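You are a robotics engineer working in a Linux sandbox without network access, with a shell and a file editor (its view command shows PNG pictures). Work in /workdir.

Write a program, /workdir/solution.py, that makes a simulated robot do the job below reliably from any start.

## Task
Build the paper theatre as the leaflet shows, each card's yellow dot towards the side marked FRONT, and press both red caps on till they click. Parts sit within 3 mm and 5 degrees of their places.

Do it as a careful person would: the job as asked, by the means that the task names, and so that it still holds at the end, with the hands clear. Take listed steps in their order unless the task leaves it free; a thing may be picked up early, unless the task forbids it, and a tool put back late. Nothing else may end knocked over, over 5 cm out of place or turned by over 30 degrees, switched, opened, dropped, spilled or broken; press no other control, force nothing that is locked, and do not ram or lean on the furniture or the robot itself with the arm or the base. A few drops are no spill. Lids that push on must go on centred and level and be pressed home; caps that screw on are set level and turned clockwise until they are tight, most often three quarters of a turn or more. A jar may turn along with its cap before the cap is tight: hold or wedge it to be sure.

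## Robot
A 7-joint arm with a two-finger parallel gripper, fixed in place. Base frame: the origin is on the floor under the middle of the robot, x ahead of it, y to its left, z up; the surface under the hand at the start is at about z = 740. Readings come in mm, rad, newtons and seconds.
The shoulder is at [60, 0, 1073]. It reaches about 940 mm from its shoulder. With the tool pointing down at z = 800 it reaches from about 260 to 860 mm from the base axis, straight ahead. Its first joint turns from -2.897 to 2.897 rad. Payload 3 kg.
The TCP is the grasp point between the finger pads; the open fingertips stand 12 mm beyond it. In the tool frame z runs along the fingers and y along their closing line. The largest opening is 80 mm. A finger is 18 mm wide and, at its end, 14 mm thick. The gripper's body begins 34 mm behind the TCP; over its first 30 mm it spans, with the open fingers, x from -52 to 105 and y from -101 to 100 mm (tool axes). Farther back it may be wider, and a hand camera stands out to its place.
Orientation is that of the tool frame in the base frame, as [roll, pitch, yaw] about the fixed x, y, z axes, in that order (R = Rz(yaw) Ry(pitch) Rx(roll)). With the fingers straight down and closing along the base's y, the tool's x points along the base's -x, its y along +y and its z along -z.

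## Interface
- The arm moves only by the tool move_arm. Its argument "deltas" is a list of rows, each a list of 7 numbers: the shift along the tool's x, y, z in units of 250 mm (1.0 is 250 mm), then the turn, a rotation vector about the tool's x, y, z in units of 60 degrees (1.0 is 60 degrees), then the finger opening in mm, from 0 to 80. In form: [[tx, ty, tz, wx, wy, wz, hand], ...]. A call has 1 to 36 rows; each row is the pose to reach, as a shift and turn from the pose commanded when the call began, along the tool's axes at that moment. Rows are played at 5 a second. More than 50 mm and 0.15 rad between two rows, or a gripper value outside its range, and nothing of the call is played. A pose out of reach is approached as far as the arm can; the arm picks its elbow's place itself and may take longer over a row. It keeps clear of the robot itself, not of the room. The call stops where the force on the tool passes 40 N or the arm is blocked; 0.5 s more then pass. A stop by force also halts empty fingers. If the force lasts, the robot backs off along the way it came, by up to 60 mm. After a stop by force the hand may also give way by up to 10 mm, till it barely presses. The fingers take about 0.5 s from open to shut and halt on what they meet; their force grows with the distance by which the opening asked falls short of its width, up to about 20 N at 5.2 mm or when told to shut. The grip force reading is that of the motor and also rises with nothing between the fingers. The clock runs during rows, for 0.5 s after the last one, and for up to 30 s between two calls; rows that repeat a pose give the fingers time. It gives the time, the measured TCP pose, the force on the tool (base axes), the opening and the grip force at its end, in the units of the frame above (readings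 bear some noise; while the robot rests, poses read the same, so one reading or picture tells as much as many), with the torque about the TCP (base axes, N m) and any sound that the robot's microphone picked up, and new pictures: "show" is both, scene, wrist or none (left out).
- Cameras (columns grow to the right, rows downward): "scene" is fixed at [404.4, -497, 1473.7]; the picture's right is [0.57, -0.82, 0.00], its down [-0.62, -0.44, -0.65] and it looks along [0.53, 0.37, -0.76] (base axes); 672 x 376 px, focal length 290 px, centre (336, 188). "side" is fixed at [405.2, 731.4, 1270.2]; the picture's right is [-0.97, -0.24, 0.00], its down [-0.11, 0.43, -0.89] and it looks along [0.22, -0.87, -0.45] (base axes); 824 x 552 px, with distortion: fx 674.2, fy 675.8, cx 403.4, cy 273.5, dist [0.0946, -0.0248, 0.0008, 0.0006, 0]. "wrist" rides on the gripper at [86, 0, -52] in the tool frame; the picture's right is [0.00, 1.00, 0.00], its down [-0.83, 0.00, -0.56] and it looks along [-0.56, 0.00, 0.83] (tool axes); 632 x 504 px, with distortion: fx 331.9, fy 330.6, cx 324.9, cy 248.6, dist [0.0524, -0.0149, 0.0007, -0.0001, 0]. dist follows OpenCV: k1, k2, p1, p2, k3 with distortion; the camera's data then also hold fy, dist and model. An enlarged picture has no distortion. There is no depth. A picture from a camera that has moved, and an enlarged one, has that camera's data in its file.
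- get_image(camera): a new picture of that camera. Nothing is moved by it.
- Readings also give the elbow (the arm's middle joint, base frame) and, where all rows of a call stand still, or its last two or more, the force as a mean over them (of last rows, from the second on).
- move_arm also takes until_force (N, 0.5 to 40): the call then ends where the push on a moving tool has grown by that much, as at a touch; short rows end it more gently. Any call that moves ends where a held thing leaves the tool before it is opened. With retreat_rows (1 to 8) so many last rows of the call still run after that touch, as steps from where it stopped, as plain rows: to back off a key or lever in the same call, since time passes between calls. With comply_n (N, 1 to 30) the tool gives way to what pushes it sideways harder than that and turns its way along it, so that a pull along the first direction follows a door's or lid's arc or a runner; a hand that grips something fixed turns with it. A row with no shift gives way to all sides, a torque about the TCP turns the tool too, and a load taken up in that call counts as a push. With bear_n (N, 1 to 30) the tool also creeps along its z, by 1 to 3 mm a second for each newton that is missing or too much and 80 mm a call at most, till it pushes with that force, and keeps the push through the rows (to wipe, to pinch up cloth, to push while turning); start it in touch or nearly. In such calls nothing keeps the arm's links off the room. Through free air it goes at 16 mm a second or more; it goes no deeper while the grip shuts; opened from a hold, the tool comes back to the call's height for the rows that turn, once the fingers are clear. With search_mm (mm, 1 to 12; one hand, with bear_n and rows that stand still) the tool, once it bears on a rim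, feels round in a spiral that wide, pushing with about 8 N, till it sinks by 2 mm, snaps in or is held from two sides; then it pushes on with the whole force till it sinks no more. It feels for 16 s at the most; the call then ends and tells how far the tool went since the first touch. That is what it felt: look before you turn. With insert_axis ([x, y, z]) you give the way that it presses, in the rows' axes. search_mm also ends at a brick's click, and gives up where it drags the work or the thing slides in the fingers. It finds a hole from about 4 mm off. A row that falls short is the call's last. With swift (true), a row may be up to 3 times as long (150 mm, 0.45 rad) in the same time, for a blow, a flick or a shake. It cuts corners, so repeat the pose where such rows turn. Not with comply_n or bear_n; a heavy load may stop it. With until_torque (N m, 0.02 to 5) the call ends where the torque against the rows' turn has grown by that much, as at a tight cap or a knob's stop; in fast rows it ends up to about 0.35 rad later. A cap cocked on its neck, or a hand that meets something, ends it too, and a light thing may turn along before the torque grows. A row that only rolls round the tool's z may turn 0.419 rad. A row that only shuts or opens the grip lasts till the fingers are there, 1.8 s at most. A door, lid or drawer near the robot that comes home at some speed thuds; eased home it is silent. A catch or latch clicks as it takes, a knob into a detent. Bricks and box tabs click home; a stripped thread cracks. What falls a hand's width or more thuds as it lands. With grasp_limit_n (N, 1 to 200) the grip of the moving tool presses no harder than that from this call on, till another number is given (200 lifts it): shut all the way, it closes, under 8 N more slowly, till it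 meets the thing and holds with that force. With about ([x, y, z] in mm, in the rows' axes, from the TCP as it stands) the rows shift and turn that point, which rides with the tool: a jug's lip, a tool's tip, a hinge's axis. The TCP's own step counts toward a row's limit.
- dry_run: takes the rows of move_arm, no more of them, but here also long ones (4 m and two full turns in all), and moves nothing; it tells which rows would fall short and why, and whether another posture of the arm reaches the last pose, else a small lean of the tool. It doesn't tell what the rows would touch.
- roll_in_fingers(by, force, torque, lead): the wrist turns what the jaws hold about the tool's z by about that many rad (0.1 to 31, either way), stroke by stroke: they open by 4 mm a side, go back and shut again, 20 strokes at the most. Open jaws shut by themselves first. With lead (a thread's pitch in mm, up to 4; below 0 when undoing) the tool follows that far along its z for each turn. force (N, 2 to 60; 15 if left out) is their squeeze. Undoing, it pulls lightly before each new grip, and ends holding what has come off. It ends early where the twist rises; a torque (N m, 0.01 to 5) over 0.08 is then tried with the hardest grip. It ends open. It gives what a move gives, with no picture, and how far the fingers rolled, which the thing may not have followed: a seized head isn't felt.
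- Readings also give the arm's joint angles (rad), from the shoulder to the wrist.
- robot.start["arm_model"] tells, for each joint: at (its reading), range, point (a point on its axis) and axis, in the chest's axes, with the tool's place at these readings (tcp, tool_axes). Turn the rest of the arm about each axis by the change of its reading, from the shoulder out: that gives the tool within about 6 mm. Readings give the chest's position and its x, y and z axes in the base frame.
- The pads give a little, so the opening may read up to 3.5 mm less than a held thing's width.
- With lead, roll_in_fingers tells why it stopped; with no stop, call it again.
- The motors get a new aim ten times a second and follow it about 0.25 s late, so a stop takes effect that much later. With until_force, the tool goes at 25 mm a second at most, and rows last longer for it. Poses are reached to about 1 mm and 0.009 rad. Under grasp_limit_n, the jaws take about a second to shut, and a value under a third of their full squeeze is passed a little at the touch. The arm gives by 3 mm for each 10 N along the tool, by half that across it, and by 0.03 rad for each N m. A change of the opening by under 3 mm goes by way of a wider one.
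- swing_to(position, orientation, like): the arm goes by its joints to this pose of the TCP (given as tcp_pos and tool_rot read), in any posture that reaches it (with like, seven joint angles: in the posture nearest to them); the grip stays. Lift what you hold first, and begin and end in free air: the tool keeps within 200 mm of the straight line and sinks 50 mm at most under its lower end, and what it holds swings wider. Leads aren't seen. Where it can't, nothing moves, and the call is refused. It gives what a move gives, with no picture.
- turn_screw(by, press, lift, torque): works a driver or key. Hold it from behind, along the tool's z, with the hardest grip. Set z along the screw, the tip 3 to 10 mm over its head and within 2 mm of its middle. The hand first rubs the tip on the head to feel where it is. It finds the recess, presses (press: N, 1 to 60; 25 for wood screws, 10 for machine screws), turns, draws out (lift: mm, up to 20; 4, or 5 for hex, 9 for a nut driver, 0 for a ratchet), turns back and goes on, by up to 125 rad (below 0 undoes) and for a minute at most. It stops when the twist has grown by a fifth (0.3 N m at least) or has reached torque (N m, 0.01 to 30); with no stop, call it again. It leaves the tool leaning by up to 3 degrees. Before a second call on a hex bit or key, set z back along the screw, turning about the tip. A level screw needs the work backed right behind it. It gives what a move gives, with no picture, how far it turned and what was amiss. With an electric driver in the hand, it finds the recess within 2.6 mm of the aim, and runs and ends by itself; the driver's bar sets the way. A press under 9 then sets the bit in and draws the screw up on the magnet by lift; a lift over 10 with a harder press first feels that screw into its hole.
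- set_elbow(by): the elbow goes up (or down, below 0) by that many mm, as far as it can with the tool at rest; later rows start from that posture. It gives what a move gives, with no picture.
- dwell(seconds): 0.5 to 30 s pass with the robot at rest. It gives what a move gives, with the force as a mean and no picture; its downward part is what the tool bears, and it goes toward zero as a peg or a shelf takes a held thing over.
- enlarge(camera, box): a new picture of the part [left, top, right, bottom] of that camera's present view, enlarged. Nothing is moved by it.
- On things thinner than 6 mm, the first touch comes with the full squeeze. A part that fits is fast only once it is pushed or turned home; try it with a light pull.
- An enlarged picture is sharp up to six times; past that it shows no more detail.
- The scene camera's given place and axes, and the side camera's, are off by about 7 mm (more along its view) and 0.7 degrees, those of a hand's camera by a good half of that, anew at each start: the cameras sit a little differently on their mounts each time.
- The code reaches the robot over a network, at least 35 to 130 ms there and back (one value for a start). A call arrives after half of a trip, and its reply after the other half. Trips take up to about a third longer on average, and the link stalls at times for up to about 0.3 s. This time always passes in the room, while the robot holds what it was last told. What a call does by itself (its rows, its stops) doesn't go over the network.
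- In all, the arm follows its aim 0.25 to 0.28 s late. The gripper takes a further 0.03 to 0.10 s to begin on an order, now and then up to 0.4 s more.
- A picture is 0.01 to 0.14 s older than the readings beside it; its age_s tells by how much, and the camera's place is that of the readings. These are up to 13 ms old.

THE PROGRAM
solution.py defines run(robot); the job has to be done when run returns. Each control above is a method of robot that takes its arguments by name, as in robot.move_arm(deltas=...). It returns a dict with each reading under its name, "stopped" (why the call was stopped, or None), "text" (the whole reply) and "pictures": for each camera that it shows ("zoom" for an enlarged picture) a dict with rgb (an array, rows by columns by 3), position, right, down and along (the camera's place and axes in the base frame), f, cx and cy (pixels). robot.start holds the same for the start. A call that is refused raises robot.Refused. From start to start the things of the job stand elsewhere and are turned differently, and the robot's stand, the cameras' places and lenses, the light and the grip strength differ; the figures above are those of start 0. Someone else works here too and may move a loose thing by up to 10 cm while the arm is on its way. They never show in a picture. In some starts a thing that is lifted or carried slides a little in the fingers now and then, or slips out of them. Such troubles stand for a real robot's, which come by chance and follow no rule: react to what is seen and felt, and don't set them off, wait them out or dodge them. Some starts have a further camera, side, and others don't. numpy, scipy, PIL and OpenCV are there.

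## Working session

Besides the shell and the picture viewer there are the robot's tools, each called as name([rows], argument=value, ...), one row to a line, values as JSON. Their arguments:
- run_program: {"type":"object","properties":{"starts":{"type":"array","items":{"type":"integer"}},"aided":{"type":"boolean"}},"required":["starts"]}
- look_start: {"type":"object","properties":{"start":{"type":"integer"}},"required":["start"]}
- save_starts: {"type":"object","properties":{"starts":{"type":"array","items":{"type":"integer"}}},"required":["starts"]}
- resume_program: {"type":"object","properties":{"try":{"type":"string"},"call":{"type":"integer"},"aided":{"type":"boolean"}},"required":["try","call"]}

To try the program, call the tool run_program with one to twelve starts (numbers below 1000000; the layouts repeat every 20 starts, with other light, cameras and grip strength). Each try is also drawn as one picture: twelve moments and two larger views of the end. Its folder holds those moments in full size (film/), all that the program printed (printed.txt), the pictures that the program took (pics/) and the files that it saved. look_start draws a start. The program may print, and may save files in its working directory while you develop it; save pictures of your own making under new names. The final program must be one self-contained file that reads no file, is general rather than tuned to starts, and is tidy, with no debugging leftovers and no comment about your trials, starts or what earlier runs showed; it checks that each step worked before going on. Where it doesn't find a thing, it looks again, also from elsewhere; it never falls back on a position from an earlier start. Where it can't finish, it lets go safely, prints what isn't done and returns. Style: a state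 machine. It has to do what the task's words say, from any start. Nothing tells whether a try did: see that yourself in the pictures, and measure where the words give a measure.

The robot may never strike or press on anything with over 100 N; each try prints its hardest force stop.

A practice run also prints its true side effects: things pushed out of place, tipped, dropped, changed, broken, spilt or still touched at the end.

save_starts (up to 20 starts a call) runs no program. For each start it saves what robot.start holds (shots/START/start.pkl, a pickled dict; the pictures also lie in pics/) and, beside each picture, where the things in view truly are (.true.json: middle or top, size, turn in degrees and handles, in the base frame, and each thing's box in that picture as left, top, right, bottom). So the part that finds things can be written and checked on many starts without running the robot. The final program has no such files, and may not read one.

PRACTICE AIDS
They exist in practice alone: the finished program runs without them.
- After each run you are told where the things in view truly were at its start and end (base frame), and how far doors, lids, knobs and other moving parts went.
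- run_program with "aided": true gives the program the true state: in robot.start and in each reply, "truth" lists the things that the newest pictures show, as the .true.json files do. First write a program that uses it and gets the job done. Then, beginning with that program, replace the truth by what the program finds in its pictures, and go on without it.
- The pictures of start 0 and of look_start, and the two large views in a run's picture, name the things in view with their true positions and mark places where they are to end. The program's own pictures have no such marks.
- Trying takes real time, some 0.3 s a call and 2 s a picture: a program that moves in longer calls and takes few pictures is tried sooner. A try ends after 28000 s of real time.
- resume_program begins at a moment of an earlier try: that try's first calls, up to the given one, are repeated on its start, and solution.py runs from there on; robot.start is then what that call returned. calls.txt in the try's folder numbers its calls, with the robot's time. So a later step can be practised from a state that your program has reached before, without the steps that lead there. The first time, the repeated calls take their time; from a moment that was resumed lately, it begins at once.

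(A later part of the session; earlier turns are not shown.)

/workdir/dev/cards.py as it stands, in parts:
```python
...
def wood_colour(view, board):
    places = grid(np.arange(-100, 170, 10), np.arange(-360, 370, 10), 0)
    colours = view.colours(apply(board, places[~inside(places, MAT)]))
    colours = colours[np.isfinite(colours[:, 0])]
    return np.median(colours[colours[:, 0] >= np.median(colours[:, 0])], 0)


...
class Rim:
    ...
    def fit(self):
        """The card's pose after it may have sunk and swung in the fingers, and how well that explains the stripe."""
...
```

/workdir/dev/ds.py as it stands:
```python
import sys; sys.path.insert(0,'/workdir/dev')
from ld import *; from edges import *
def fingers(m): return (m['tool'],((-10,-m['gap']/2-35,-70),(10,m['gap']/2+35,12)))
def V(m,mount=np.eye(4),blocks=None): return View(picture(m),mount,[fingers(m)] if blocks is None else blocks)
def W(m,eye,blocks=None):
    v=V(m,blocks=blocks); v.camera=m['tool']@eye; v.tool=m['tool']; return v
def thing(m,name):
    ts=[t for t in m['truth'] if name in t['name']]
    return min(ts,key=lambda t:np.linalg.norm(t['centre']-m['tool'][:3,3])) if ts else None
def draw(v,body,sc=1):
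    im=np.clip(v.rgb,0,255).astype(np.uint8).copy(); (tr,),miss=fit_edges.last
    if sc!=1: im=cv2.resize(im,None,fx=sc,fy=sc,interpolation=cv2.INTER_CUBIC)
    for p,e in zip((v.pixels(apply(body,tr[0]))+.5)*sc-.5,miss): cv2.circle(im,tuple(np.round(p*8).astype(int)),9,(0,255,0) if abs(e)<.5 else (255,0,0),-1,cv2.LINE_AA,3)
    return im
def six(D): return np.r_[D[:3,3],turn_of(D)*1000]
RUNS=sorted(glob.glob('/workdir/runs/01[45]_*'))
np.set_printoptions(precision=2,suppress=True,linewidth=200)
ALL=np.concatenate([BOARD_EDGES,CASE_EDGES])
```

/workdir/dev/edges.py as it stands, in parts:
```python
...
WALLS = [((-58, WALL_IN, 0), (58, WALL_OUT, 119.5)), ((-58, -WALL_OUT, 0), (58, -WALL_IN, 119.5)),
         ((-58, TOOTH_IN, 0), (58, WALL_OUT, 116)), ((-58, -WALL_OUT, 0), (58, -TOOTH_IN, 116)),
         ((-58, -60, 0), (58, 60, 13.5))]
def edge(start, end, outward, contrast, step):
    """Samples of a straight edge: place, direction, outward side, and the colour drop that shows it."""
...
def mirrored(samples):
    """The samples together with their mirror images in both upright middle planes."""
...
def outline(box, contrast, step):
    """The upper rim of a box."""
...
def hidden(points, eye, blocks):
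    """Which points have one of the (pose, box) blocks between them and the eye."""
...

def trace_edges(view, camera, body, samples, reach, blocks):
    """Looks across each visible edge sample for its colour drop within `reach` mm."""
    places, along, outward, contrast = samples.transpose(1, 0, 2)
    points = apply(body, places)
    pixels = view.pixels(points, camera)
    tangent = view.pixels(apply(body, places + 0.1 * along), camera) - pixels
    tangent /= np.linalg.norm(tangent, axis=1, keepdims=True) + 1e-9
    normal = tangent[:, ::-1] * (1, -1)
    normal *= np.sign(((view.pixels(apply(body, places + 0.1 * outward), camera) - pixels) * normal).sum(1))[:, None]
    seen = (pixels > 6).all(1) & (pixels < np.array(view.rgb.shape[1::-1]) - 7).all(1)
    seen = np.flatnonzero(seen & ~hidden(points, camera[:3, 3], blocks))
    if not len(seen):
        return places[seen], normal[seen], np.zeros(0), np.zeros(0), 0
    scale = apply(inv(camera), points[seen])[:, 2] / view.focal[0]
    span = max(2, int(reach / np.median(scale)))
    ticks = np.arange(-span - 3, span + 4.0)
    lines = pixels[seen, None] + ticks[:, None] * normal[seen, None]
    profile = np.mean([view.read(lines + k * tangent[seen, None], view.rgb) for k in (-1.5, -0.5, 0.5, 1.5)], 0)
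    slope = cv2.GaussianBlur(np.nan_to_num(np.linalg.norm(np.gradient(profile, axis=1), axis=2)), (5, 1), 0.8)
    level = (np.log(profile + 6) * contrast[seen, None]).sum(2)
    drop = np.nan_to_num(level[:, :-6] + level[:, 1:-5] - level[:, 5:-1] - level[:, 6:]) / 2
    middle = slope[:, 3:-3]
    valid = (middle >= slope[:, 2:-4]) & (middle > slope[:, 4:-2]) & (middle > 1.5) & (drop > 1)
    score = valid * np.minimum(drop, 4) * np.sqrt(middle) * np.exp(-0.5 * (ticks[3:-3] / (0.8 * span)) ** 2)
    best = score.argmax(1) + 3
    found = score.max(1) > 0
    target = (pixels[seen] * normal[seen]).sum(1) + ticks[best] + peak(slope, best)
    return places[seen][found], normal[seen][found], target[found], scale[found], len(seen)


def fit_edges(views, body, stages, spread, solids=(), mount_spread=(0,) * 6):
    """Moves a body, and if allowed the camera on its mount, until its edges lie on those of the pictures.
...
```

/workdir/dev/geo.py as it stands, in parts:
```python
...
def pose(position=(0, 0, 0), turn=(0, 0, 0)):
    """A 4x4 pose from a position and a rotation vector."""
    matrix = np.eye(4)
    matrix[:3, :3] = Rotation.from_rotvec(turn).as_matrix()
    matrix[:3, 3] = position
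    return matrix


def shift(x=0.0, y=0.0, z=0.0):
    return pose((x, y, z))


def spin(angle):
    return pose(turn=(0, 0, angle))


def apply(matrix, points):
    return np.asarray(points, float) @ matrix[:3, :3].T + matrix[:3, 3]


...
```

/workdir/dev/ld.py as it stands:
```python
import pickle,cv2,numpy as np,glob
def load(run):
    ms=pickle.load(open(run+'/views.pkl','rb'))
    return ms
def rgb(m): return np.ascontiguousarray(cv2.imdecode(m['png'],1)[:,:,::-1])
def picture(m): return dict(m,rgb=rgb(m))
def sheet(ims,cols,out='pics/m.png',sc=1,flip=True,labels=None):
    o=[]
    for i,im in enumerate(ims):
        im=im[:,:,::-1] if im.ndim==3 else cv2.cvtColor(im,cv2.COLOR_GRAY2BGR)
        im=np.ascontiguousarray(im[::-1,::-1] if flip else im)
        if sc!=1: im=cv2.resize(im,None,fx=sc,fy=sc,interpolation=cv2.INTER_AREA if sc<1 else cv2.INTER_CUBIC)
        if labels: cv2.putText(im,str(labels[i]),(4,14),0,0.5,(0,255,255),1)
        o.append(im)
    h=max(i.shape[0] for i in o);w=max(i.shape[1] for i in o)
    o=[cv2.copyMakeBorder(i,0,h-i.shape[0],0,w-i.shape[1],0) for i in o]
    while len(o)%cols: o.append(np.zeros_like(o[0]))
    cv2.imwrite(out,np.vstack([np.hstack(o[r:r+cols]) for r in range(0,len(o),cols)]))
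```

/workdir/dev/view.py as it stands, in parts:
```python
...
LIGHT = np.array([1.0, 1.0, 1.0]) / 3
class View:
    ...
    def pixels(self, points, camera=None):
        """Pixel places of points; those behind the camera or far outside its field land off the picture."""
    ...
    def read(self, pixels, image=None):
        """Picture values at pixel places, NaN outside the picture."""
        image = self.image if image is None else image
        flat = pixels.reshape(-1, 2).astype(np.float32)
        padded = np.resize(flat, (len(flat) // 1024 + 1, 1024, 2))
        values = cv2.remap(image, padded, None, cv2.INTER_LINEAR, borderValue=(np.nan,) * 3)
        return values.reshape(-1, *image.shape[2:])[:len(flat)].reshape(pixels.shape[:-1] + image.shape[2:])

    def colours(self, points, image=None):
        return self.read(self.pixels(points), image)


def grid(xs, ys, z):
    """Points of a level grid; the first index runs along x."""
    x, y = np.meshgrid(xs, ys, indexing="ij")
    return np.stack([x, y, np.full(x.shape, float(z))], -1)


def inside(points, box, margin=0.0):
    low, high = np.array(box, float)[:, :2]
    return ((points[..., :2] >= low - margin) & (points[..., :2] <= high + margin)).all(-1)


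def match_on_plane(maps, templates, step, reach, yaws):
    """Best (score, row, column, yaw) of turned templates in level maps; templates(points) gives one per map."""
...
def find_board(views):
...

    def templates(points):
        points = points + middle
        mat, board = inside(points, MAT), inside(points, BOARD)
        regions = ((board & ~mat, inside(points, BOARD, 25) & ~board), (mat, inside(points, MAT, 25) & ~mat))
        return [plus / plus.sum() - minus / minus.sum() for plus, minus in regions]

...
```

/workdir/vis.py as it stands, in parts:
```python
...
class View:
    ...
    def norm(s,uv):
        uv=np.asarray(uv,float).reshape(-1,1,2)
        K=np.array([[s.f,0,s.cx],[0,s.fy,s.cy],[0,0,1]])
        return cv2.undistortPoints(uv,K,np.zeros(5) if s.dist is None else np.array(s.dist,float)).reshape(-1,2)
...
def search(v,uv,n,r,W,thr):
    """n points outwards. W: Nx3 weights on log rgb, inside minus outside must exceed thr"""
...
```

View /workdir/pics/m.png

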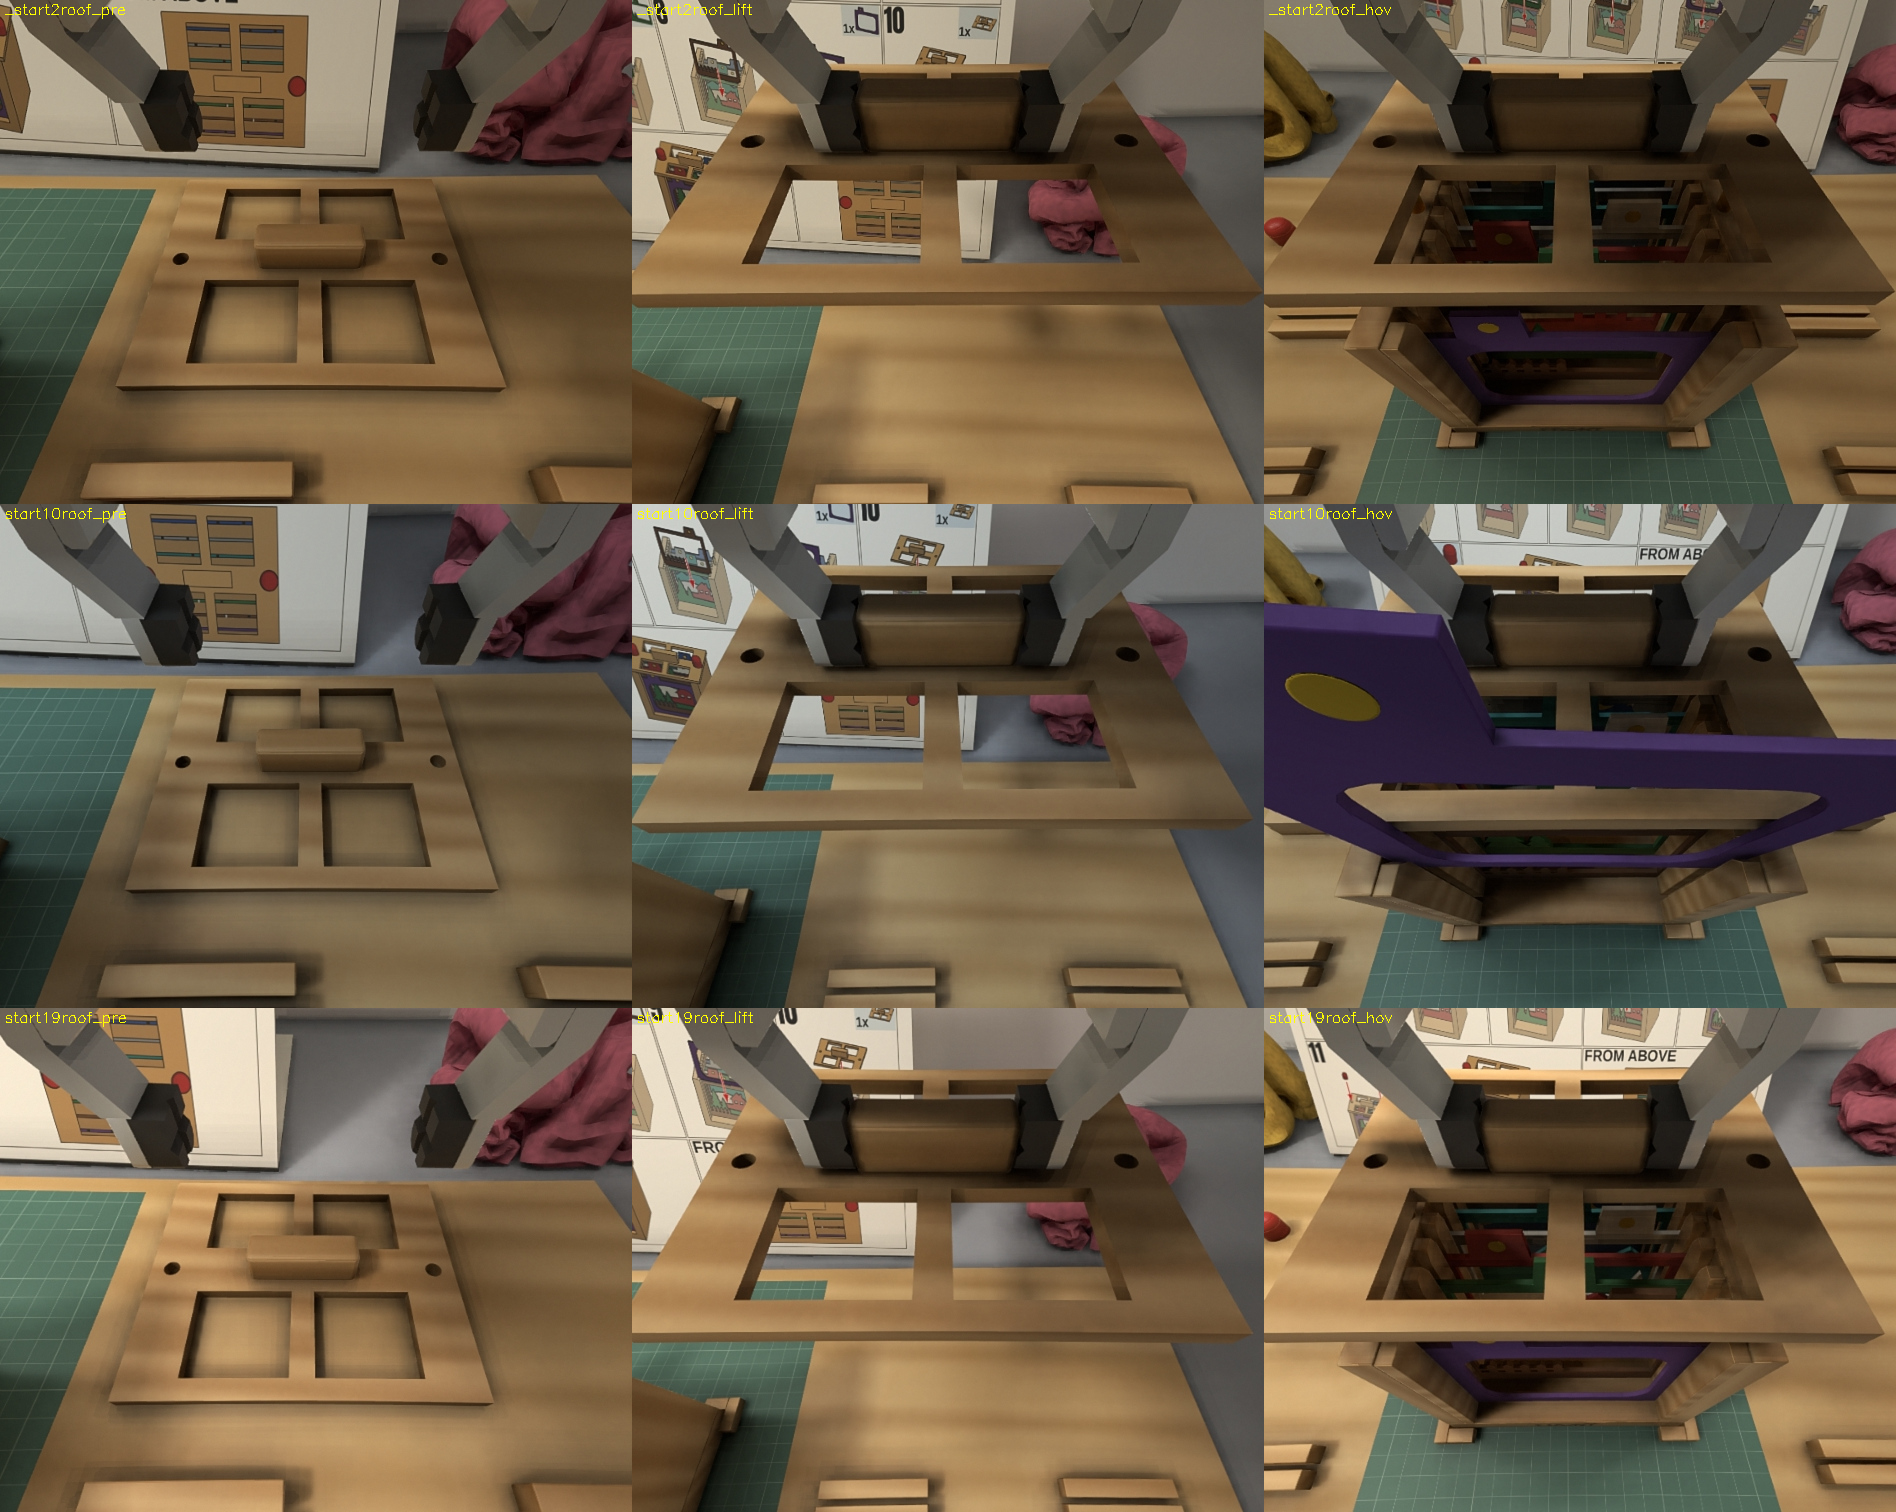

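```bash
cd /workdir; for r in runs/01[45]_*; do echo -n "${r:9} "; grep -E "INHAND (roof|cap)" $r/log.txt | python -c "
import sys,re
o=[]
for i,l in enumerate(sys.stdin):
    m=re.search(r'INHAND (\w+) \[(.*?)\].*tilt (\d+)',l)
    if m and i%4 in(0,2): o.append(m[1][0]+','.join('%.1f'%float(x) for x in m[2].split())+'/'+m[3])
print(' '.join(o))"; done
cd dev; cat > roof.py <<'E'
from cards import *

ROOF = ((-58, -70, 0), (58, 70, 6))
HANDLE = ((-7, -24, 6), (7, 24, 24))
PIN_V = 61.0


def roof_edges():
    """The rims of the roof's top face, its windows and its holes."""
    lit = LIGHT / 0.07
    window = outline(((12, 5, 0), (50, 47, 6)), lit, 4) * [[1], [1], [-1], [1]]
    hole = [[(3.6 * np.cos(a), PIN_V + 3.6 * np.sin(a), 6), (-np.sin(a), np.cos(a), 0), (-np.cos(a), -np.sin(a), 0), lit]
            for a in rad(np.arange(-82.5, 90, 15))]
    return np.concatenate([outline(ROOF, lit, 5), mirrored(window), mirrored(hole)])


ROOF_EDGES = roof_edges()


def fit_roof(view, guesses, spread):
    """The best of many poses of the roof, refined, and the share of its rims that fit."""
    eye = apply(inv(guesses[len(guesses) // 2]), view.camera[:3, 3])
    places, _, outward, _ = ROOF_EDGES.transpose(1, 0, 2)
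    samples = ROOF_EDGES[(((eye - places) * outward).sum(1) > 5) & ~hidden(places, eye, [(np.eye(4), HANDLE)])]
    pairs = samples[:, 0] + np.array([-1.2, 1.2])[:, None, None] * samples[:, 2]
    light = view.colours(np.array([apply(guess, pairs) for guess in guesses])) @ LIGHT
    scores = np.nan_to_num(np.tanh((light[:, 0] - light[:, 1]) / 0.15)).mean(1)
    roof, _, support = fit_edges([view], guesses[scores.argmax()], [(samples, 1.5), (samples, 1)], spread)
    fit_roof.score = scores.max()
    return roof, support


def find_roof(view, board):
    """Pose on the board of the roof lying flat, or None."""
    us, vs = np.arange(-200, 260, 2.0), np.arange(-480, 480, 2.0)
    places = grid(us, vs, 6)
    light = view.colours(apply(board, places)) @ LIGHT
    maps = [np.tanh(-slope / 0.06) for slope in np.gradient(light)]

    def templates(points, yaw):
        shape = inside(points, ROOF) & ~inside(np.abs(points), ((12, 5, 0), (50, 47, 0)))
        return [-slope / 700 for slope in np.gradient(shape.astype(float))]

    score, row, column, yaw = match_on_plane(maps, lambda p: templates(p, 0), 2.0, 94, rad(np.arange(-90, 90, 2.5)))
    rough = board @ shift(us[row], vs[column]) @ spin(yaw)
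    guesses = [rough @ shift(u, v) @ spin(rad(a)) for u in (-1, 0, 1) for v in (-1, 0, 1) for a in (-1, 0, 1)]
    roof, support = fit_roof(view, guesses, (3, 3, 1, 0.003, 0.003, 0.05))
    find_roof.info = score, fit_roof.score, support
    return inv(board) @ roof if support > 0.5 else None
E
cat > t_roof.py <<'E'
from ds import *
from roof import *
import time
cal=pickle.load(open('cal.pkl','rb'))
for run in RUNS:
    ms=load(run); B,eye=cal[run]; o=[]
    M={m['tag']:m for m in ms}
    for tag in ('roof_look','roof_pre','cap_look'):
        m=M[tag]; v=W(m,eye); F,_,s=fit_edges([v],B,[(ALL,4),(ALL,2),(ALL,1)],(5,5,3,.004,.004,.01),WALLS)
        t0=time.time(); R=find_roof(v,F); t0=time.time()-t0
        o.append(f"{np.round(find_roof.info,2)} {six(R)[[0,1,2,5]].round(1) if R is not None else None}")
        if tag=='roof_pre': Rp=F@R if R is not None else None
    print(run[-8:],*o)
    if Rp is None: continue
    G=inv(M['roof_grip']['tool'])@Rp
    o=[]
    for tag in ('roof_grip','roof_lift','roof_hov'):
        m=M[tag]; v=W(m,eye); g=m['tool']@G
        gs=[g@shift(x,0,20-d)@pose(turn=(0,rad(a),0))@shift(z=-20) for x in (-1.5,0,1.5) for d in np.arange(-2,10) for a in np.arange(-12,12.1,1.5)]
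        R,s=fit_roof(v,gs,(3,3,3,.01,.05,.02)); o.append(f"{fit_roof.score:.2f} {s:.2f} {six(inv(g)@R).round(1)}")
        G0=G
    print('        ',*o)
print(t0)
E
python t_roof.py
```

```text
start1 r-0.3,0.5,6.9/0 r-0.1,0.7,6.6/0 c0.1,-0.3,3.8/0 c-0.2,-0.2,3.9/0 c-0.8,0.5,2.8/0 c-0.9,-0.2,2.7/0
start2 r-1.3,0.0,7.3/0 r-0.9,0.2,6.8/0 c-0.6,-0.0,2.6/0 c-0.9,-0.6,3.1/0 c2.7,0.8,1.7/2 c2.2,-0.1,1.7/2
start4 r0.2,0.0,6.4/0 r-0.4,0.4,6.2/0 c-0.8,-0.3,3.1/0 c-0.8,-0.2,2.9/0 c0.6,0.6,2.1/0 c0.4,0.0,2.2/0
start10 r-0.3,0.4,7.3/0 r-0.1,0.5,7.0/1 c1.1,-0.2,5.9/0 c1.0,0.1,5.7/1 c2.3,3.8,20.7/89 c-189.7,122.8,157.9/90
start11 r-0.3,-0.2,7.4/0 r-0.3,-0.2,7.4/11 c4.2,-0.2,4.1/3 c4.1,0.0,4.3/3 c0.3,0.3,5.0/0 c0.6,-0.3,4.9/0
start12 r0.6,-0.6,7.3/0 r0.8,0.1,7.7/0 c-0.3,0.6,9.3/0 c-0.5,0.4,8.9/0 c-0.8,0.1,3.4/0 c-0.7,0.3,3.4/0
start14 r-5.1,-0.5,7.5/0 r-5.2,-0.7,7.0/0 c-0.7,0.1,4.8/0 c-0.6,-0.3,5.2/1 c0.0,-0.4,4.3/0 c-0.2,0.4,4.6/0
start17 r2.1,0.2,7.6/0 r2.2,-0.3,8.0/0 c-17.6,13.2,131.0/0 c-108.9,102.6,148.0/0 c-19.2,14.3,128.1/0
start19 r0.2,-0.2,8.5/0 r0.1,-0.4,8.4/0 c-0.3,0.2,3.7/0 c-0.1,-0.4,4.2/0 c0.1,-0.6,4.1/0 c-0.1,0.3,4.3/0
start3 r-0.3,-0.5,8.2/0 r-0.7,0.2,7.7/0 c-0.2,0.0,5.0/0 c-0.1,-0.2,5.5/0 c-0.3,0.0,5.4/0 c-0.9,-0.3,5.5/0
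start5 r-0.2,0.5,7.3/0 r0.2,-0.3,6.9/0 c-0.8,-0.2,5.6/0 c-0.2,0.4,5.6/0 c-0.5,-0.1,4.9/0 c-0.7,0.6,5.1/0
start6 r0.0,-0.5,7.5/0 r-0.6,-0.3,7.6/0 c-0.5,0.3,3.9/0 c-0.2,-0.2,3.8/0 c0.8,0.1,4.8/0 c0.6,-0.3,5.8/0
start7 r-0.0,-0.3,6.7/0 r0.4,-0.3,6.7/2 c1.2,-0.2,6.0/0 c0.7,-0.3,6.0/1 c-0.6,-0.3,3.9/1 c-0.3,-0.3,4.3/1
start8 r-0.4,-0.2,8.2/0 r0.1,-0.6,8.8/0 c-0.7,-0.4,4.0/0 c-0.3,-0.1,4.8/0 c-0.4,-0.5,5.2/0 c0.1,0.3,6.0/0
start9 r-0.2,0.1,6.8/0 r-0.5,0.0,7.0/0 c-1.4,0.2,4.4/0 c-1.3,-0.2,5.0/1 c0.7,0.2,5.7/0 c0.3,-0.2,4.4/0
4_start1 [0.48 1.   1.  ] [ 102.3 -200.3   -0.1    1.4] [0.44 1.   1.  ] [ 102.3 -200.3    0.1    1.1] [0.2  0.14 0.06] None
         0.87 0.86 [  0.9  -0.6  -0.6   1.8 -32.6  -0.6] 0.66 0.76 [-0.4  0.8 -0.   0.9  2.9 -1. ] 0.67 0.68 [-0.5  0.7 -0.1  1.6  5.5 -0.9]
4_start2 [0.48 1.   1.  ] [ 102.1 -200.4    0.2    1.8] [0.5 1.  1. ] [ 102.1 -200.2    0.     0.4] [0.2  0.06 0.05] None
         0.84 0.71 [  1.6   0.1  -2.2  -0.2 -29.8   1.8] 0.65 0.64 [-0.3  0.1 -1.2  0.1  2.5  2.7] 0.67 0.70 [-0.2  0.1 -1.2 -0.7  2.   1.8]
4_start4 [0.51 0.98 0.99] [  86.  -282.4   -0.1   58. ] [0.39 1.   1.  ] [  83.9 -282.7   -0.4   58.3] [0.2  0.26 0.17] None
         0.73 0.82 [  1.9  -0.1  -1.    5.4 -42.4   0.9] 0.50 0.47 [ 0.3 -0.4 -0.4  0.6  8.6 -2.1] 0.59 0.50 [   4.     0.6   -1.7    2.3 -109.3   -1.4]
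_start10 [0.48 1.   1.  ] [ 102.6 -200.3   -0.3   -0.1] [0.49 1.   1.  ] [ 102.3 -200.3    0.1    1.1] [0.27 0.32 0.55] [163.2 -42.4  -0.  -60.1]
         0.91 0.98 [-0.1 -0.5 -0.2  1.2  4.6 -0.9] 0.72 0.76 [-0.1 -0.5 -0.1  0.5  3.9 -1.1] 0.51 0.58 [   4.6   -0.4   -8.1    0.5 -148.8   -0.5]
_start11 [0.49 1.   1.  ] [ 102.1 -200.2    0.2    0.3] [0.48 1.   1.  ] [ 102.3 -200.3    0.1    0.3] [0.31 0.44 0.32] None
         0.92 0.91 [  2.3   0.1  -2.   -0.3 -63.4   1.2] 0.72 0.73 [-0.4  0.3 -0.8 -0.4  1.   1.3] 0.49 0.23 [-1.5  0.3 -1.   2.2 35.5 -3.6]
_start12 [0.56 1.   0.99] [ 101.7 -200.3    0.3    0.7] [0.51 1.   1.  ] [ 102.  -200.6    0.2    3.3] [0.21 0.25 0.16] None
         0.91 0.88 [  1.7  -0.2  -0.6   2.1 -23.4   1.7] 0.72 0.77 [ 0.7  0.9 -0.1  3.1  5.1  1.8] 0.76 0.78 [ 0.7  0.9 -0.1  1.9  4.5  1.5]
_start14 [0.49 0.98 0.97] [ 101.6 -200.2    0.5   -1.3] [0.51 0.99 1.  ] [ 101.9 -201.3    1.6   -0.7] [0.21 0.3  0.21] None
         0.69 0.94 [ 0.5  0.9  0.4  0.  -6.3  0.9] 0.64 0.91 [ 0.   0.8  0.7 -1.   3.3  1.8] 0.73 0.95 [ 0.1  0.8  0.8 -1.3 10.2  1.4]
_start17 [0.52 1.   0.98] [ 101.5 -200.3    0.5    1.5] [0.43 1.   1.  ] [ 102.2 -200.3   -0.1    1. ] [0.2  0.12 0.1 ] None
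         0.80 0.89 [ -0.1  -0.3  -0.8  -1.4 -50.3  -3.3] 0.58 0.74 [-2.9  0.5  0.1  0.5  3.8 -1.4] 0.65 0.92 [-2.8  0.5  0.2  0.2  2.6 -1.4]
_start19 [0.48 1.   1.  ] [ 102.1 -200.3    0.2    1.9] [0.44 1.   1.  ] [ 102.2 -200.4    0.1    0.9] [0.2  0.2  0.16] None
         0.92 0.98 [-0.1  0.1  0.   2.5  2.3 -1.3] 0.70 0.71 [-0.   0.1  0.1  1.4  0.1 -1.4] 0.70 0.73 [-0.   0.1  0.1  2.1  0.9 -1.1]
5_start3 [0.5  0.99 1.  ] [ 101.9 -200.2    0.1    0.5] [0.4 1.  1. ] [ 102.8 -199.8   -0.6    1.5] [0.19 0.12 0.05] None
         0.81 0.81 [  2.4  -0.2  -0.7  -0.9 -70.2  -1.8] 0.61 0.75 [-0.   0.8  0.1  0.   1.9 -1.3] 0.62 0.77 [-0.1  0.8  0.   0.5  5.3 -1.1]
5_start5 [0.52 1.   0.98] [ 101.7 -200.3    0.5    1.1] [0.45 1.   1.  ] [ 102.2 -200.4    0.1    1.1] [0.21 0.02 0.06] None
         0.94 0.92 [  0.5   0.7  -0.2   0.  -29.9  -1.7] 0.69 0.65 [-0.6 -0.5  0.2  1.8  4.3 -0.2] 0.74 0.77 [-0.6 -0.5  0.3  0.7  1.7 -0.8]
5_start6 [0.6  0.98 0.97] [  93.8 -170.3   -0.7    1.7] [0.42 1.   1.  ] [  94.2 -169.6   -1.1    4. ] [0.2  0.22 0.16] None
         0.92 0.89 [-0.2  0.1  0.2  1.3  4.   2.2] 0.66 0.68 [-0.1  0.1  0.3  1.5  2.6  2.6] 0.72 0.73 [-0.2  0.1  0.3  1.4  4.1  2.3]
5_start7 [0.41 0.93 0.89] [ 102.2 -200.2   -0.     1.4] [0.37 0.87 0.88] [ 102.3 -200.4    0.1    0.9] [0.2  0.1  0.09] None
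         0.67 0.56 [  0.3   0.   -0.7   1.9 -21.2  -5.9] 0.66 0.60 [  0.2   0.   -0.9   4.6 -14.   -4.4] 0.62 0.71 [-0.1  1.  -0.1  4.8  7.3 -9.1]
5_start8 [0.48 1.   1.  ] [ 102.2 -200.2    0.1    0.6] [0.45 1.   1.  ] [ 102.2 -200.3    0.1    1.2] [0.2  0.17 0.16] None
         0.87 0.93 [-0.4  1.1 -0.3 -1.2  3.3 -0.8] 0.70 0.85 [-0.5  1.  -0.3 -0.6  6.1 -0.7] 0.72 0.84 [-0.4  1.  -0.3 -0.8  3.4 -0.8]
5_start9 [0.48 0.99 0.98] [ 102.3 -200.4   -0.3    0.3] [0.43 1.   1.  ] [ 102.3 -200.5   -0.     0.9] [0.2  0.31 0.29] None
         0.89 0.82 [  1.2  -0.2   0.    3.1 -23.   -0.9] 0.72 0.70 [ 0.3  0.7  0.4  3.5  2.3 -0.8] 0.73 0.77 [ 0.3  0.7  0.4  3.5  2.4 -0.7]
1.061166763305664
```

```bash
cd /workdir/dev; python - <<'E'
s=open('edges.py').read()
s=s.replace('''    level = (np.log(profile + 6) * contrast[seen, None]).sum(2)
    drop = np.nan_to_num(level[:, :-6] + level[:, 1:-5] - level[:, 5:-1] - level[:, 6:]) / 2
''','''    level = np.log(profile + 6)
    drop = edge_strength((level[:, :-6] + level[:, 1:-5] - level[:, 5:-1] - level[:, 6:]) / 2, contrast[seen, None])
''')
s=s.replace('''def trace_edges(''','''def edge_strength(drop, contrast):
    """A colour drop across an edge in units of the expected one; with no contrast given, any change counts."""
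    return np.nan_to_num(np.where(contrast.any(-1), (drop * contrast).sum(-1), np.linalg.norm(drop, axis=-1) / 0.15))


def trace_edges(''')
open('edges.py','w').write(s)
s=open('roof.py').read()
a=s.index("def roof_edges"); b=s.index("def find_roof")
s=s[:a]+'''WINDOW = ((12, 5, 0), (50, 47, 6))
ROOF_SOLIDS = [HANDLE] + [((u - du, v - dv, 0.1), (u + du, v + dv, 5.9)) for u, du, v, dv in (
    (54, 4, 0, 70), (-54, 4, 0, 70), (0, 12, 0, 70), (0, 58, 0, 5), (0, 58, 58.5, 11.5), (0, 58, -58.5, 11.5))]


def roof_edges(eye):
    """The rims of the roof, its windows and its holes that show from `eye`; walls are darker than the top."""
    lit = LIGHT / 0.07
    hole = [[(3.6 * np.cos(a), PIN_V + 3.6 * np.sin(a), 6), (-np.sin(a), np.cos(a), 0), (-np.cos(a), -np.sin(a), 0), lit]
            for a in rad(np.arange(-82.5, 90, 15))]
    upper = np.concatenate([outline(ROOF, lit, 5), mirrored(outline(WINDOW, lit, 4) * [[1], [1], [-1], [1]])])
    wall_shows = ((eye - upper[:, 0]) * upper[:, 2]).sum(1) > 0
    upper[~wall_shows, 3] = 0
    lower = upper[wall_shows] * [(1, 1, 0), (1, 1, 1), (1, 1, 1), (0, 0, 0)]
    samples = np.concatenate([upper, lower, mirrored(hole)])
    return samples[~hidden(samples[:, 0], eye, [(np.eye(4), box) for box in ROOF_SOLIDS])]


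def fit_roof(view, guesses, spread):
    """The best of many poses of the roof, refined, and the share of its rims that fit."""
    samples = roof_edges(apply(inv(guesses[len(guesses) // 2]), view.camera[:3, 3]))
    pairs = samples[:, 0] + np.array([-1.0, 1.0])[:, None, None] * samples[:, 2]
    colours = view.colours(np.array([apply(guess, pairs) for guess in guesses]))
    scores = np.tanh(edge_strength(colours[:, 0] - colours[:, 1], samples[:, 3]) / 2).mean(1)
    roof, _, support = fit_edges([view], guesses[scores.argmax()], [(samples, 1.5), (samples, 1)], spread)
    fit_roof.score = scores.max()
    return roof, support


'''+s[b:]
s=s.replace("((12, 5, 0), (50, 47, 0))","WINDOW").replace("def templates(points, yaw)","def templates(points)").replace("lambda p: templates(p, 0)","templates").replace("support > 0.5","support > 0.6")
open('roof.py','w').write(s)
E
python t_roof.py
```

```text
4_start1 [0.48 0.86 0.71] [ 102.2 -200.3    0.3    0.9] [0.44 0.9  0.88] [ 102.3 -200.3    0.2    0.8] [0.2  0.2  0.13] None
         0.76 0.93 [-0.4  0.7 -0.1  1.5  2.3 -0.9] 0.73 0.85 [-0.4  0.8 -0.   1.6  1.5 -0.5] 0.74 0.87 [-0.4  0.7 -0.1  1.4  3.5 -1. ]
4_start2 [0.48 0.87 0.75] [ 102.1 -200.4    0.4    1.2] [0.5  0.89 0.87] [ 102.2 -200.2    0.1   -0. ] [0.2  0.17 0.1 ] None
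         0.70 0.80 [-0.3  0.1 -1.3  0.   3.8  2.4] 0.71 0.85 [-0.3  0.1 -1.2 -0.7  2.7  2.1] 0.72 0.87 [-0.3  0.1 -1.3 -0.2  3.9  2.4]
4_start4 [0.51 0.91 0.78] [  86.1 -282.5    0.1   57.7] [0.39 0.88 0.91] [  83.9 -282.7   -0.3   58. ] [0.2  0.22 0.1 ] None
         0.60 0.71 [  1.7  -0.3  -0.9   4.2 -35.7   1.4] 0.52 0.66 [ 0.3  2.  -0.2  0.6  4.7 -1.8] 0.57 0.57 [-0.5  1.   0.3  3.8 26.   0.7]
_start10 [0.48 0.89 0.75] [ 102.6 -200.2   -0.1    0. ] [0.49 0.9  0.85] [ 102.3 -200.4    0.2    0.5] [0.27 0.38 0.21] None
         0.82 0.93 [-0.1 -0.5 -0.2 -0.3  3.7 -0.6] 0.76 0.86 [-0.1 -0.5 -0.1 -0.5  2.4 -0.7] 0.58 0.57 [-0.1 -0.5 -0.2 -0.4  4.  -0.3]
_start11 [0.49 0.87 0.71] [ 102.  -200.3    0.6    0.4] [0.48 0.9  0.86] [ 102.3 -200.3    0.2    0. ] [0.31 0.44 0.31] None
         0.77 0.95 [-0.4  0.3 -0.8 -0.6  1.   1.3] 0.71 0.79 [-0.4  0.3 -0.8 -0.4  1.1  1.2] 0.56 0.79 [ -3.    0.2  -1.2   0.3 195.3  15.7]
_start12 [0.56 0.86 0.74] [ 101.6 -200.3    0.8    0.4] [0.51 0.89 0.85] [ 102.  -200.6    0.4    3.2] [0.21 0.22 0.11] None
         0.75 0.88 [ 0.7  0.9 -0.2 -0.6  2.5  0.3] 0.67 0.81 [ 0.7  1.  -0.1 -0.3  1.1  0.6] 0.73 0.88 [ 0.6  1.  -0.2 -0.5  4.6  0.4]
_start14 [0.49 0.85 0.68] [ 101.7 -200.1    0.8   -1.3] [0.51 0.82 0.9 ] [ 102.1 -201.3    2.1   -1.8] [0.21 0.24 0.09] None
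         0.63 0.93 [ 0.4  0.8 -0.1 -0.7 -8.4  2.1] 0.62 0.88 [-0.1  0.8  0.2 -2.4 -0.8  2.4] 0.65 0.95 [-0.   0.8 -0.1 -3.5 -6.8  2.6]
_start17 [0.52 0.84 0.71] [ 101.5 -200.3    1.     1.1] [0.43 0.89 0.89] [ 102.2 -200.3    0.1    0.9] [0.2  0.16 0.09] None
         0.63 0.92 [-2.8  0.5  0.1  0.6  1.4 -1.4] 0.56 0.90 [-2.8  0.5  0.1 -0.2  0.8 -1.9] 0.61 0.93 [-2.9  0.5  0.   0.3  3.4 -1.4]
_start19 [0.48 0.86 0.75] [ 102.  -200.3    0.5    1.3] [0.44 0.9  0.85] [ 102.2 -200.4    0.3    0.9] [0.2  0.26 0.14] None
         0.79 0.93 [-0.1  0.1  0.   0.3  1.7 -2.2] 0.75 0.89 [-0.1  0.1  0.1 -0.4 -0.  -2.2] 0.76 0.88 [-0.1  0.1 -0.  -0.   2.3 -2.2]
5_start3 [0.5  0.87 0.75] [ 101.8 -200.2    0.5   -0.2] [0.4  0.9  0.87] [ 102.8 -199.8   -0.5    1.2] [0.19 0.21 0.1 ] None
         0.69 0.91 [ 0.   0.8 -0.  -0.5  0.  -1.5] 0.64 0.83 [ 0.   0.8 -0.  -0.5  1.1 -1.7] 0.68 0.86 [-0.1  0.8 -0.1 -0.2  5.3 -2. ]
5_start5 [0.52 0.89 0.74] [ 101.7 -200.3    0.8    0.6] [0.45 0.9  0.85] [ 102.2 -200.4    0.2    0.8] [0.21 0.17 0.1 ] None
         0.75 0.91 [-0.6 -0.4  0.2  0.2  1.4 -1.1] 0.70 0.81 [-0.6 -0.4  0.2 -0.4  1.  -0.9] 0.72 0.88 [-0.7 -0.4  0.1 -0.1  3.5 -1.1]
5_start6 [0.6  0.89 0.74] [  93.7 -170.4   -0.     1.5] [0.42 0.92 0.85] [  94.2 -169.6   -0.9    4.1] [0.2  0.2  0.06] None
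         0.79 0.84 [-0.2  0.1  0.2 -0.7  3.5  1.6] 0.77 0.87 [-0.1  0.1  0.3 -0.8 -0.5  1.9] 0.77 0.86 [-0.2  0.1  0.1 -1.   2.8  1.4]
5_start7 [0.41 0.81 0.62] [ 102.1 -200.2    0.4    0.9] [0.37 0.81 0.74] [ 102.3 -200.4    0.2    0.6] [0.2  0.18 0.15] None
         0.60 0.64 [-0.6  0.9 -0.4  1.   1.7 -6.1] 0.61 0.86 [-0.6  0.9 -0.3  1.5  1.3 -6.2] 0.61 0.82 [-0.3  0.9 -0.4  5.5 15.5 -8.6]
5_start8 [0.48 0.85 0.73] [ 102.1 -200.2    0.4   -0.2] [0.45 0.9  0.86] [ 102.2 -200.3    0.2    1.2] [0.2  0.22 0.13] None
         0.74 0.90 [-0.4  1.  -0.3 -0.1  2.5 -0.5] 0.62 0.86 [-0.4  1.1 -0.3 -0.4  1.5 -0.2] 0.67 0.87 [-0.4  1.1 -0.3 -0.5  2.2 -0.2]
5_start9 [0.48 0.83 0.7 ] [ 102.3 -200.3    0.3    0.9] [0.43 0.89 0.85] [ 102.3 -200.5    0.2    0.8] [0.2  0.26 0.1 ] None
         0.72 0.89 [ 0.3  0.7  0.2  2.9  3.2 -1.2] 0.67 0.81 [ 0.3  0.8  0.3  2.3  1.6 -1. ] 0.70 0.90 [ 0.3  0.7  0.2  3.1  5.4 -1.1]
0.8509521484375
```

```bash
cd /workdir/dev; python - <<'E'
s=open('roof.py').read()
a=s.index("def fit_roof"); b=s.index("def find_roof")
s=s[:a]+'''def fit_shape(view, edges_from, guesses, spread):
    """The best of many poses of a part, refined, and the share of its edges that fit."""
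    middle = guesses[len(guesses) // 2]
    samples = edges_from(apply(inv(middle), view.camera[:3, 3]))
    samples = samples[~hidden(apply(middle, samples[:, 0]), view.camera[:3, 3], view.blocks)]
    pairs = samples[:, 0] + np.array([-1.0, 1.0])[:, None, None] * samples[:, 2]
    colours = view.colours(np.array([apply(guess, pairs) for guess in guesses]))
    scores = np.tanh(edge_strength(colours[:, 0] - colours[:, 1], samples[:, 3]) / 2).sum(1)
    part = guesses[scores.argmax()]
    samples = edges_from(apply(inv(part), view.camera[:3, 3]))
    part, _, support = fit_edges([view], part, [(samples, 1.5), (samples, 1)], spread)
    return part, support


'''+s[b:]
s=s.replace("fit_roof(view, guesses,","fit_shape(view, roof_edges, guesses,").replace("score, fit_roof.score, support","score, support").replace("support > 0.6","support > 0.45")
s+='''

RED = np.array([1.0, -1.0, 0.0])
CAP_PROFILE = [(9, 0), (9, 14), (8.2, 17), (6, 20)]


def cap_edges(eye):
    """The outline of a cap as it shows from `eye`."""
    angles = rad(np.arange(0, 360, 6))
    points = np.array([(r * np.cos(a), r * np.sin(a), z) for r, z in CAP_PROFILE for a in angles])
    centre = np.array([0, 0, 10.0])
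    axes = np.linalg.svd([centre - eye])[2]
    local = (points - eye) @ axes.T
    ring = points[cv2.convexHull(np.float32(local[:, 1:] / local[:, :1]), returnPoints=False).ravel()]
    samples = []
    for start, end in zip(ring, np.roll(ring, -1, 0)):
        outward = np.cross(end - start, start - eye)
        outward *= np.sign(outward @ (start - centre)) / np.linalg.norm(outward)
        samples += edge(start, end, outward, RED / 0.2, 1)
    return np.array(samples, float)


def find_caps(view, board, wood, height=0.0):
    """Poses on the board of the caps that stand upright at about this height."""
    places = grid(np.arange(-200, 260, 1.5), np.arange(-480, 480, 1.5), height + 10)
    red = np.nan_to_num((view.colours(apply(board, places)) - wood) @ RED) > 0.45
    _, _, stats, centres = cv2.connectedComponentsWithStats(red.astype(np.uint8))
    caps = []; find_caps.info = []
    for (column, row), area in zip(centres, stats[:, cv2.CC_STAT_AREA] * 1.5 ** 2):
        if 180 < area < 1200:
            rough = board @ shift(*places[0, 0] + (1.5 * row, 1.5 * column, -10))
            guesses = [rough @ shift(u, v) for u in range(-2, 3) for v in range(-2, 3)]
            cap, support = fit_shape(view, cap_edges, guesses, (3, 3, 0, 0, 0, 0))
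            find_caps.info.append((round(area), round(support, 2), (inv(board) @ cap)[:2, 3].round(1)))
            if support > 0.6:
                caps.append(inv(board) @ cap)
    return caps
'''
open('roof.py','w').write(s)
E
cat > t_v.py <<'E'
from ds import *
from roof import *
cal=pickle.load(open('cal.pkl','rb'))
ims=[];lab=[]
for run in RUNS:
    ms=load(run); B,eye=cal[run]; wood=wood_colour(W(ms[3],eye),B); M={}
    for m in ms: M.setdefault(m['tag'],m)
    for tag in ('cap_look','cap_pre','cap_grip'):
        if tag not in M: continue
        m=M[tag]; g=m['gap']/2; v=W(m,eye,[(m['tool'],((-9,g,-70),(9,g+35,10))),(m['tool'],((-9,-g-35,-70),(9,-g,10)))]); F,_,s=fit_edges([v],B,[(ALL,4),(ALL,2),(ALL,1)],(5,5,3,.004,.004,.01),WALLS)
        if tag!='cap_grip':
            cs=find_caps(v,F,wood); print(run[-8:],tag,*[f'{a} {s} {p};' for a,s,p in find_caps.info])
            if not cs: continue
            c=F@min(cs,key=lambda c:np.linalg.norm((F@c)[:3,3]-m['tool'][:3,3]))
        else:
            c2,s=fit_shape(v,cap_edges,[c@shift(u,w) for u in range(-2,3) for w in range(-2,3)],(2,2,0,0,0,0)); print('    grip',s,six(inv(c)@c2)[:3],apply(inv(m['tool']),c2[:3,3])); c=c2
        if run in RUNS[:4]:
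            im=cv2.resize(v.rgb,None,fx=5,fy=5,interpolation=cv2.INTER_CUBIC).clip(0,255); im=(255*(im/255)**.7).astype(np.uint8)
            for p in (v.pixels(apply(c,cap_edges(apply(inv(c),v.camera[:3,3]))[:,0]))+.5)*5: cv2.circle(im,tuple(p.astype(int)),1,(0,255,0),-1)
            x,y=((v.pixels(apply(c,(0,0,10)))+.5)*5).astype(int); ims.append(im[max(y-220,0):y+220,max(x-220,0):x+220])
sheet(ims,3,'/workdir/pics/m.png')
E
python t_v.py
```

```text
4_start1 cap_look 315 0.93 [ 90.4 235.2]; 335 1.0 [107.4 158.1];
4_start1 cap_pre 416 0.82 [ 90.6 235.8]; 524 0.74 [107.5 158.5];
    grip 0.5441176470588235 [ 0.78 -0.46  0.  ] [-1.31 -0.22 14.88]
4_start2 cap_look 313 1.0 [ 83.2 178.3]; 322 1.0 [ 90.4 235.3];
4_start2 cap_pre 448 0.71 [ 83.3 178.2]; 428 0.92 [ 90.4 235.2];
    grip 0.45901639344262296 [-1.11 -0.42 -0.  ] [-0.48  0.15 12.41]
4_start4 cap_look 326 1.0 [ 90.  170.2]; 317 1.0 [ 90.2 235.3];
4_start4 cap_pre 468 0.68 [ 90.3 170.1]; 410 0.83 [ 90.3 235.2];
    grip 0.5074626865671642 [ 0.92 -0.44  0.  ] [-1.57  0.04 13.95]
_start10 cap_look 313 1.0 [ 90.5 235.3]; 313 0.95 [ 95.5 184.3];
_start10 cap_pre 394 0.86 [ 90.6 235.5]; 434 0.72 [ 94.4 184.9];
    grip 0.5405405405405406 [-0.22  0.41  0.  ] [ 0.15  0.44 15.72]
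_start11 cap_look 331 0.86 [ 71.5 276.7]; 302 1.0 [ 76.9 200.5];
_start11 cap_pre 423 0.71 [ 71.3 277.8]; 495 0.79 [ 77.5 201.3];
    grip 0.5522388059701493 [-2.22  0.09  0.  ] [ 2.46  0.08 15.1 ]
_start12 cap_look 306 0.77 [ 90.3 170.1]; 304 0.78 [ 91.4 215.3];
_start12 cap_pre 425 0.68 [ 90.7 170.3]; 398 0.87 [ 91.7 215.3];
    grip 0.390625 [0.42 2.86 0.  ] [-0.65  0.31 18.83]
_start14 cap_look 317 0.78 [ 90.9 170.3]; 324 0.74 [101.1 221.3];
_start14 cap_pre 457 0.66 [ 90.6 170.3]; 441 0.56 [100.7 221.5];
    grip 0.3888888888888889 [-1.05 -5.07 -0.  ] [ 10.87 -56.85  14.48]
_start17 cap_look 317 0.72 [ 90.8 235.4]; 328 0.72 [109.8 163.3];
_start17 cap_pre 306 0.77 [ 90.5 235.4]; 340 0.73 [109.6 163.2];
    grip 0.6976744186046512 [-0.54  0.3   0.  ] [-17.15  13.21 140.69]
_start19 cap_look 315 0.93 [ 90.2 170.2]; 306 0.92 [ 90.3 235.4];
_start19 cap_pre 446 0.7 [ 89.3 170.9]; 394 0.66 [ 89.5 235.1]; 200 0.19 [247.1  33.4];
    grip 0.44776119402985076 [1.33 0.64 0.  ] [-0.65  0.28 14.38]
5_start3 cap_look 313 1.0 [ 90.5 235.2]; 322 0.91 [102.6 191.2];
5_start3 cap_pre 400 0.91 [ 90.6 235.6]; 452 0.67 [102.6 191.5];
    grip 0.5735294117647058 [ 0.32  0.62 -0.  ] [-1.44 -0.01 16.02]
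5_start5 cap_look 313 0.85 [ 90.5 170.2]; 324 0.81 [104.6 233.3];
5_start5 cap_pre 436 0.67 [ 90.6 170.2]; 394 0.61 [103.4 233.2];
    grip 0.46153846153846156 [2.15 0.43 0.  ] [-1.83  0.46 16.32]
5_start6 cap_look 299 0.78 [ 90.5 170.2]; 310 0.77 [ 90.6 235.3];
5_start6 cap_pre 441 0.7 [ 89.3 170.9]; 387 0.57 [ 90.5 235.6];
    grip 0.6777777777777778 [ 1.2  -1.11  0.  ] [ -0.77 -65.    14.86]
5_start7 cap_look 263 0.73 [ 54.  216.1]; 326 0.92 [ 73.3 260. ];
5_start7 cap_pre 405 0.9 [ 56.3 217.1]; 425 0.91 [ 75.8 261.3];
    grip 0.5362318840579711 [-0.6   0.21  0.  ] [ 0.03  0.21 16.  ]
5_start8 cap_look 320 1.0 [ 90.7 170.2]; 328 1.0 [ 90.8 235.1];
5_start8 cap_pre 461 0.69 [ 90.5 170.2]; 398 0.9 [ 90.6 235.3];
    grip 0.5522388059701493 [0.45 0.16 0.  ] [-1.18 -0.27 14.78]
5_start9 cap_look 277 0.73 [ 91.1 170.3]; 292 0.78 [ 91.1 235.2];
5_start9 cap_pre 466 0.63 [ 90.6 170.3]; 416 0.8 [ 90.7 235.4];
    grip 0.4393939393939394 [0.49 1.01 0.  ] [-1.64  0.27 15.07]
```

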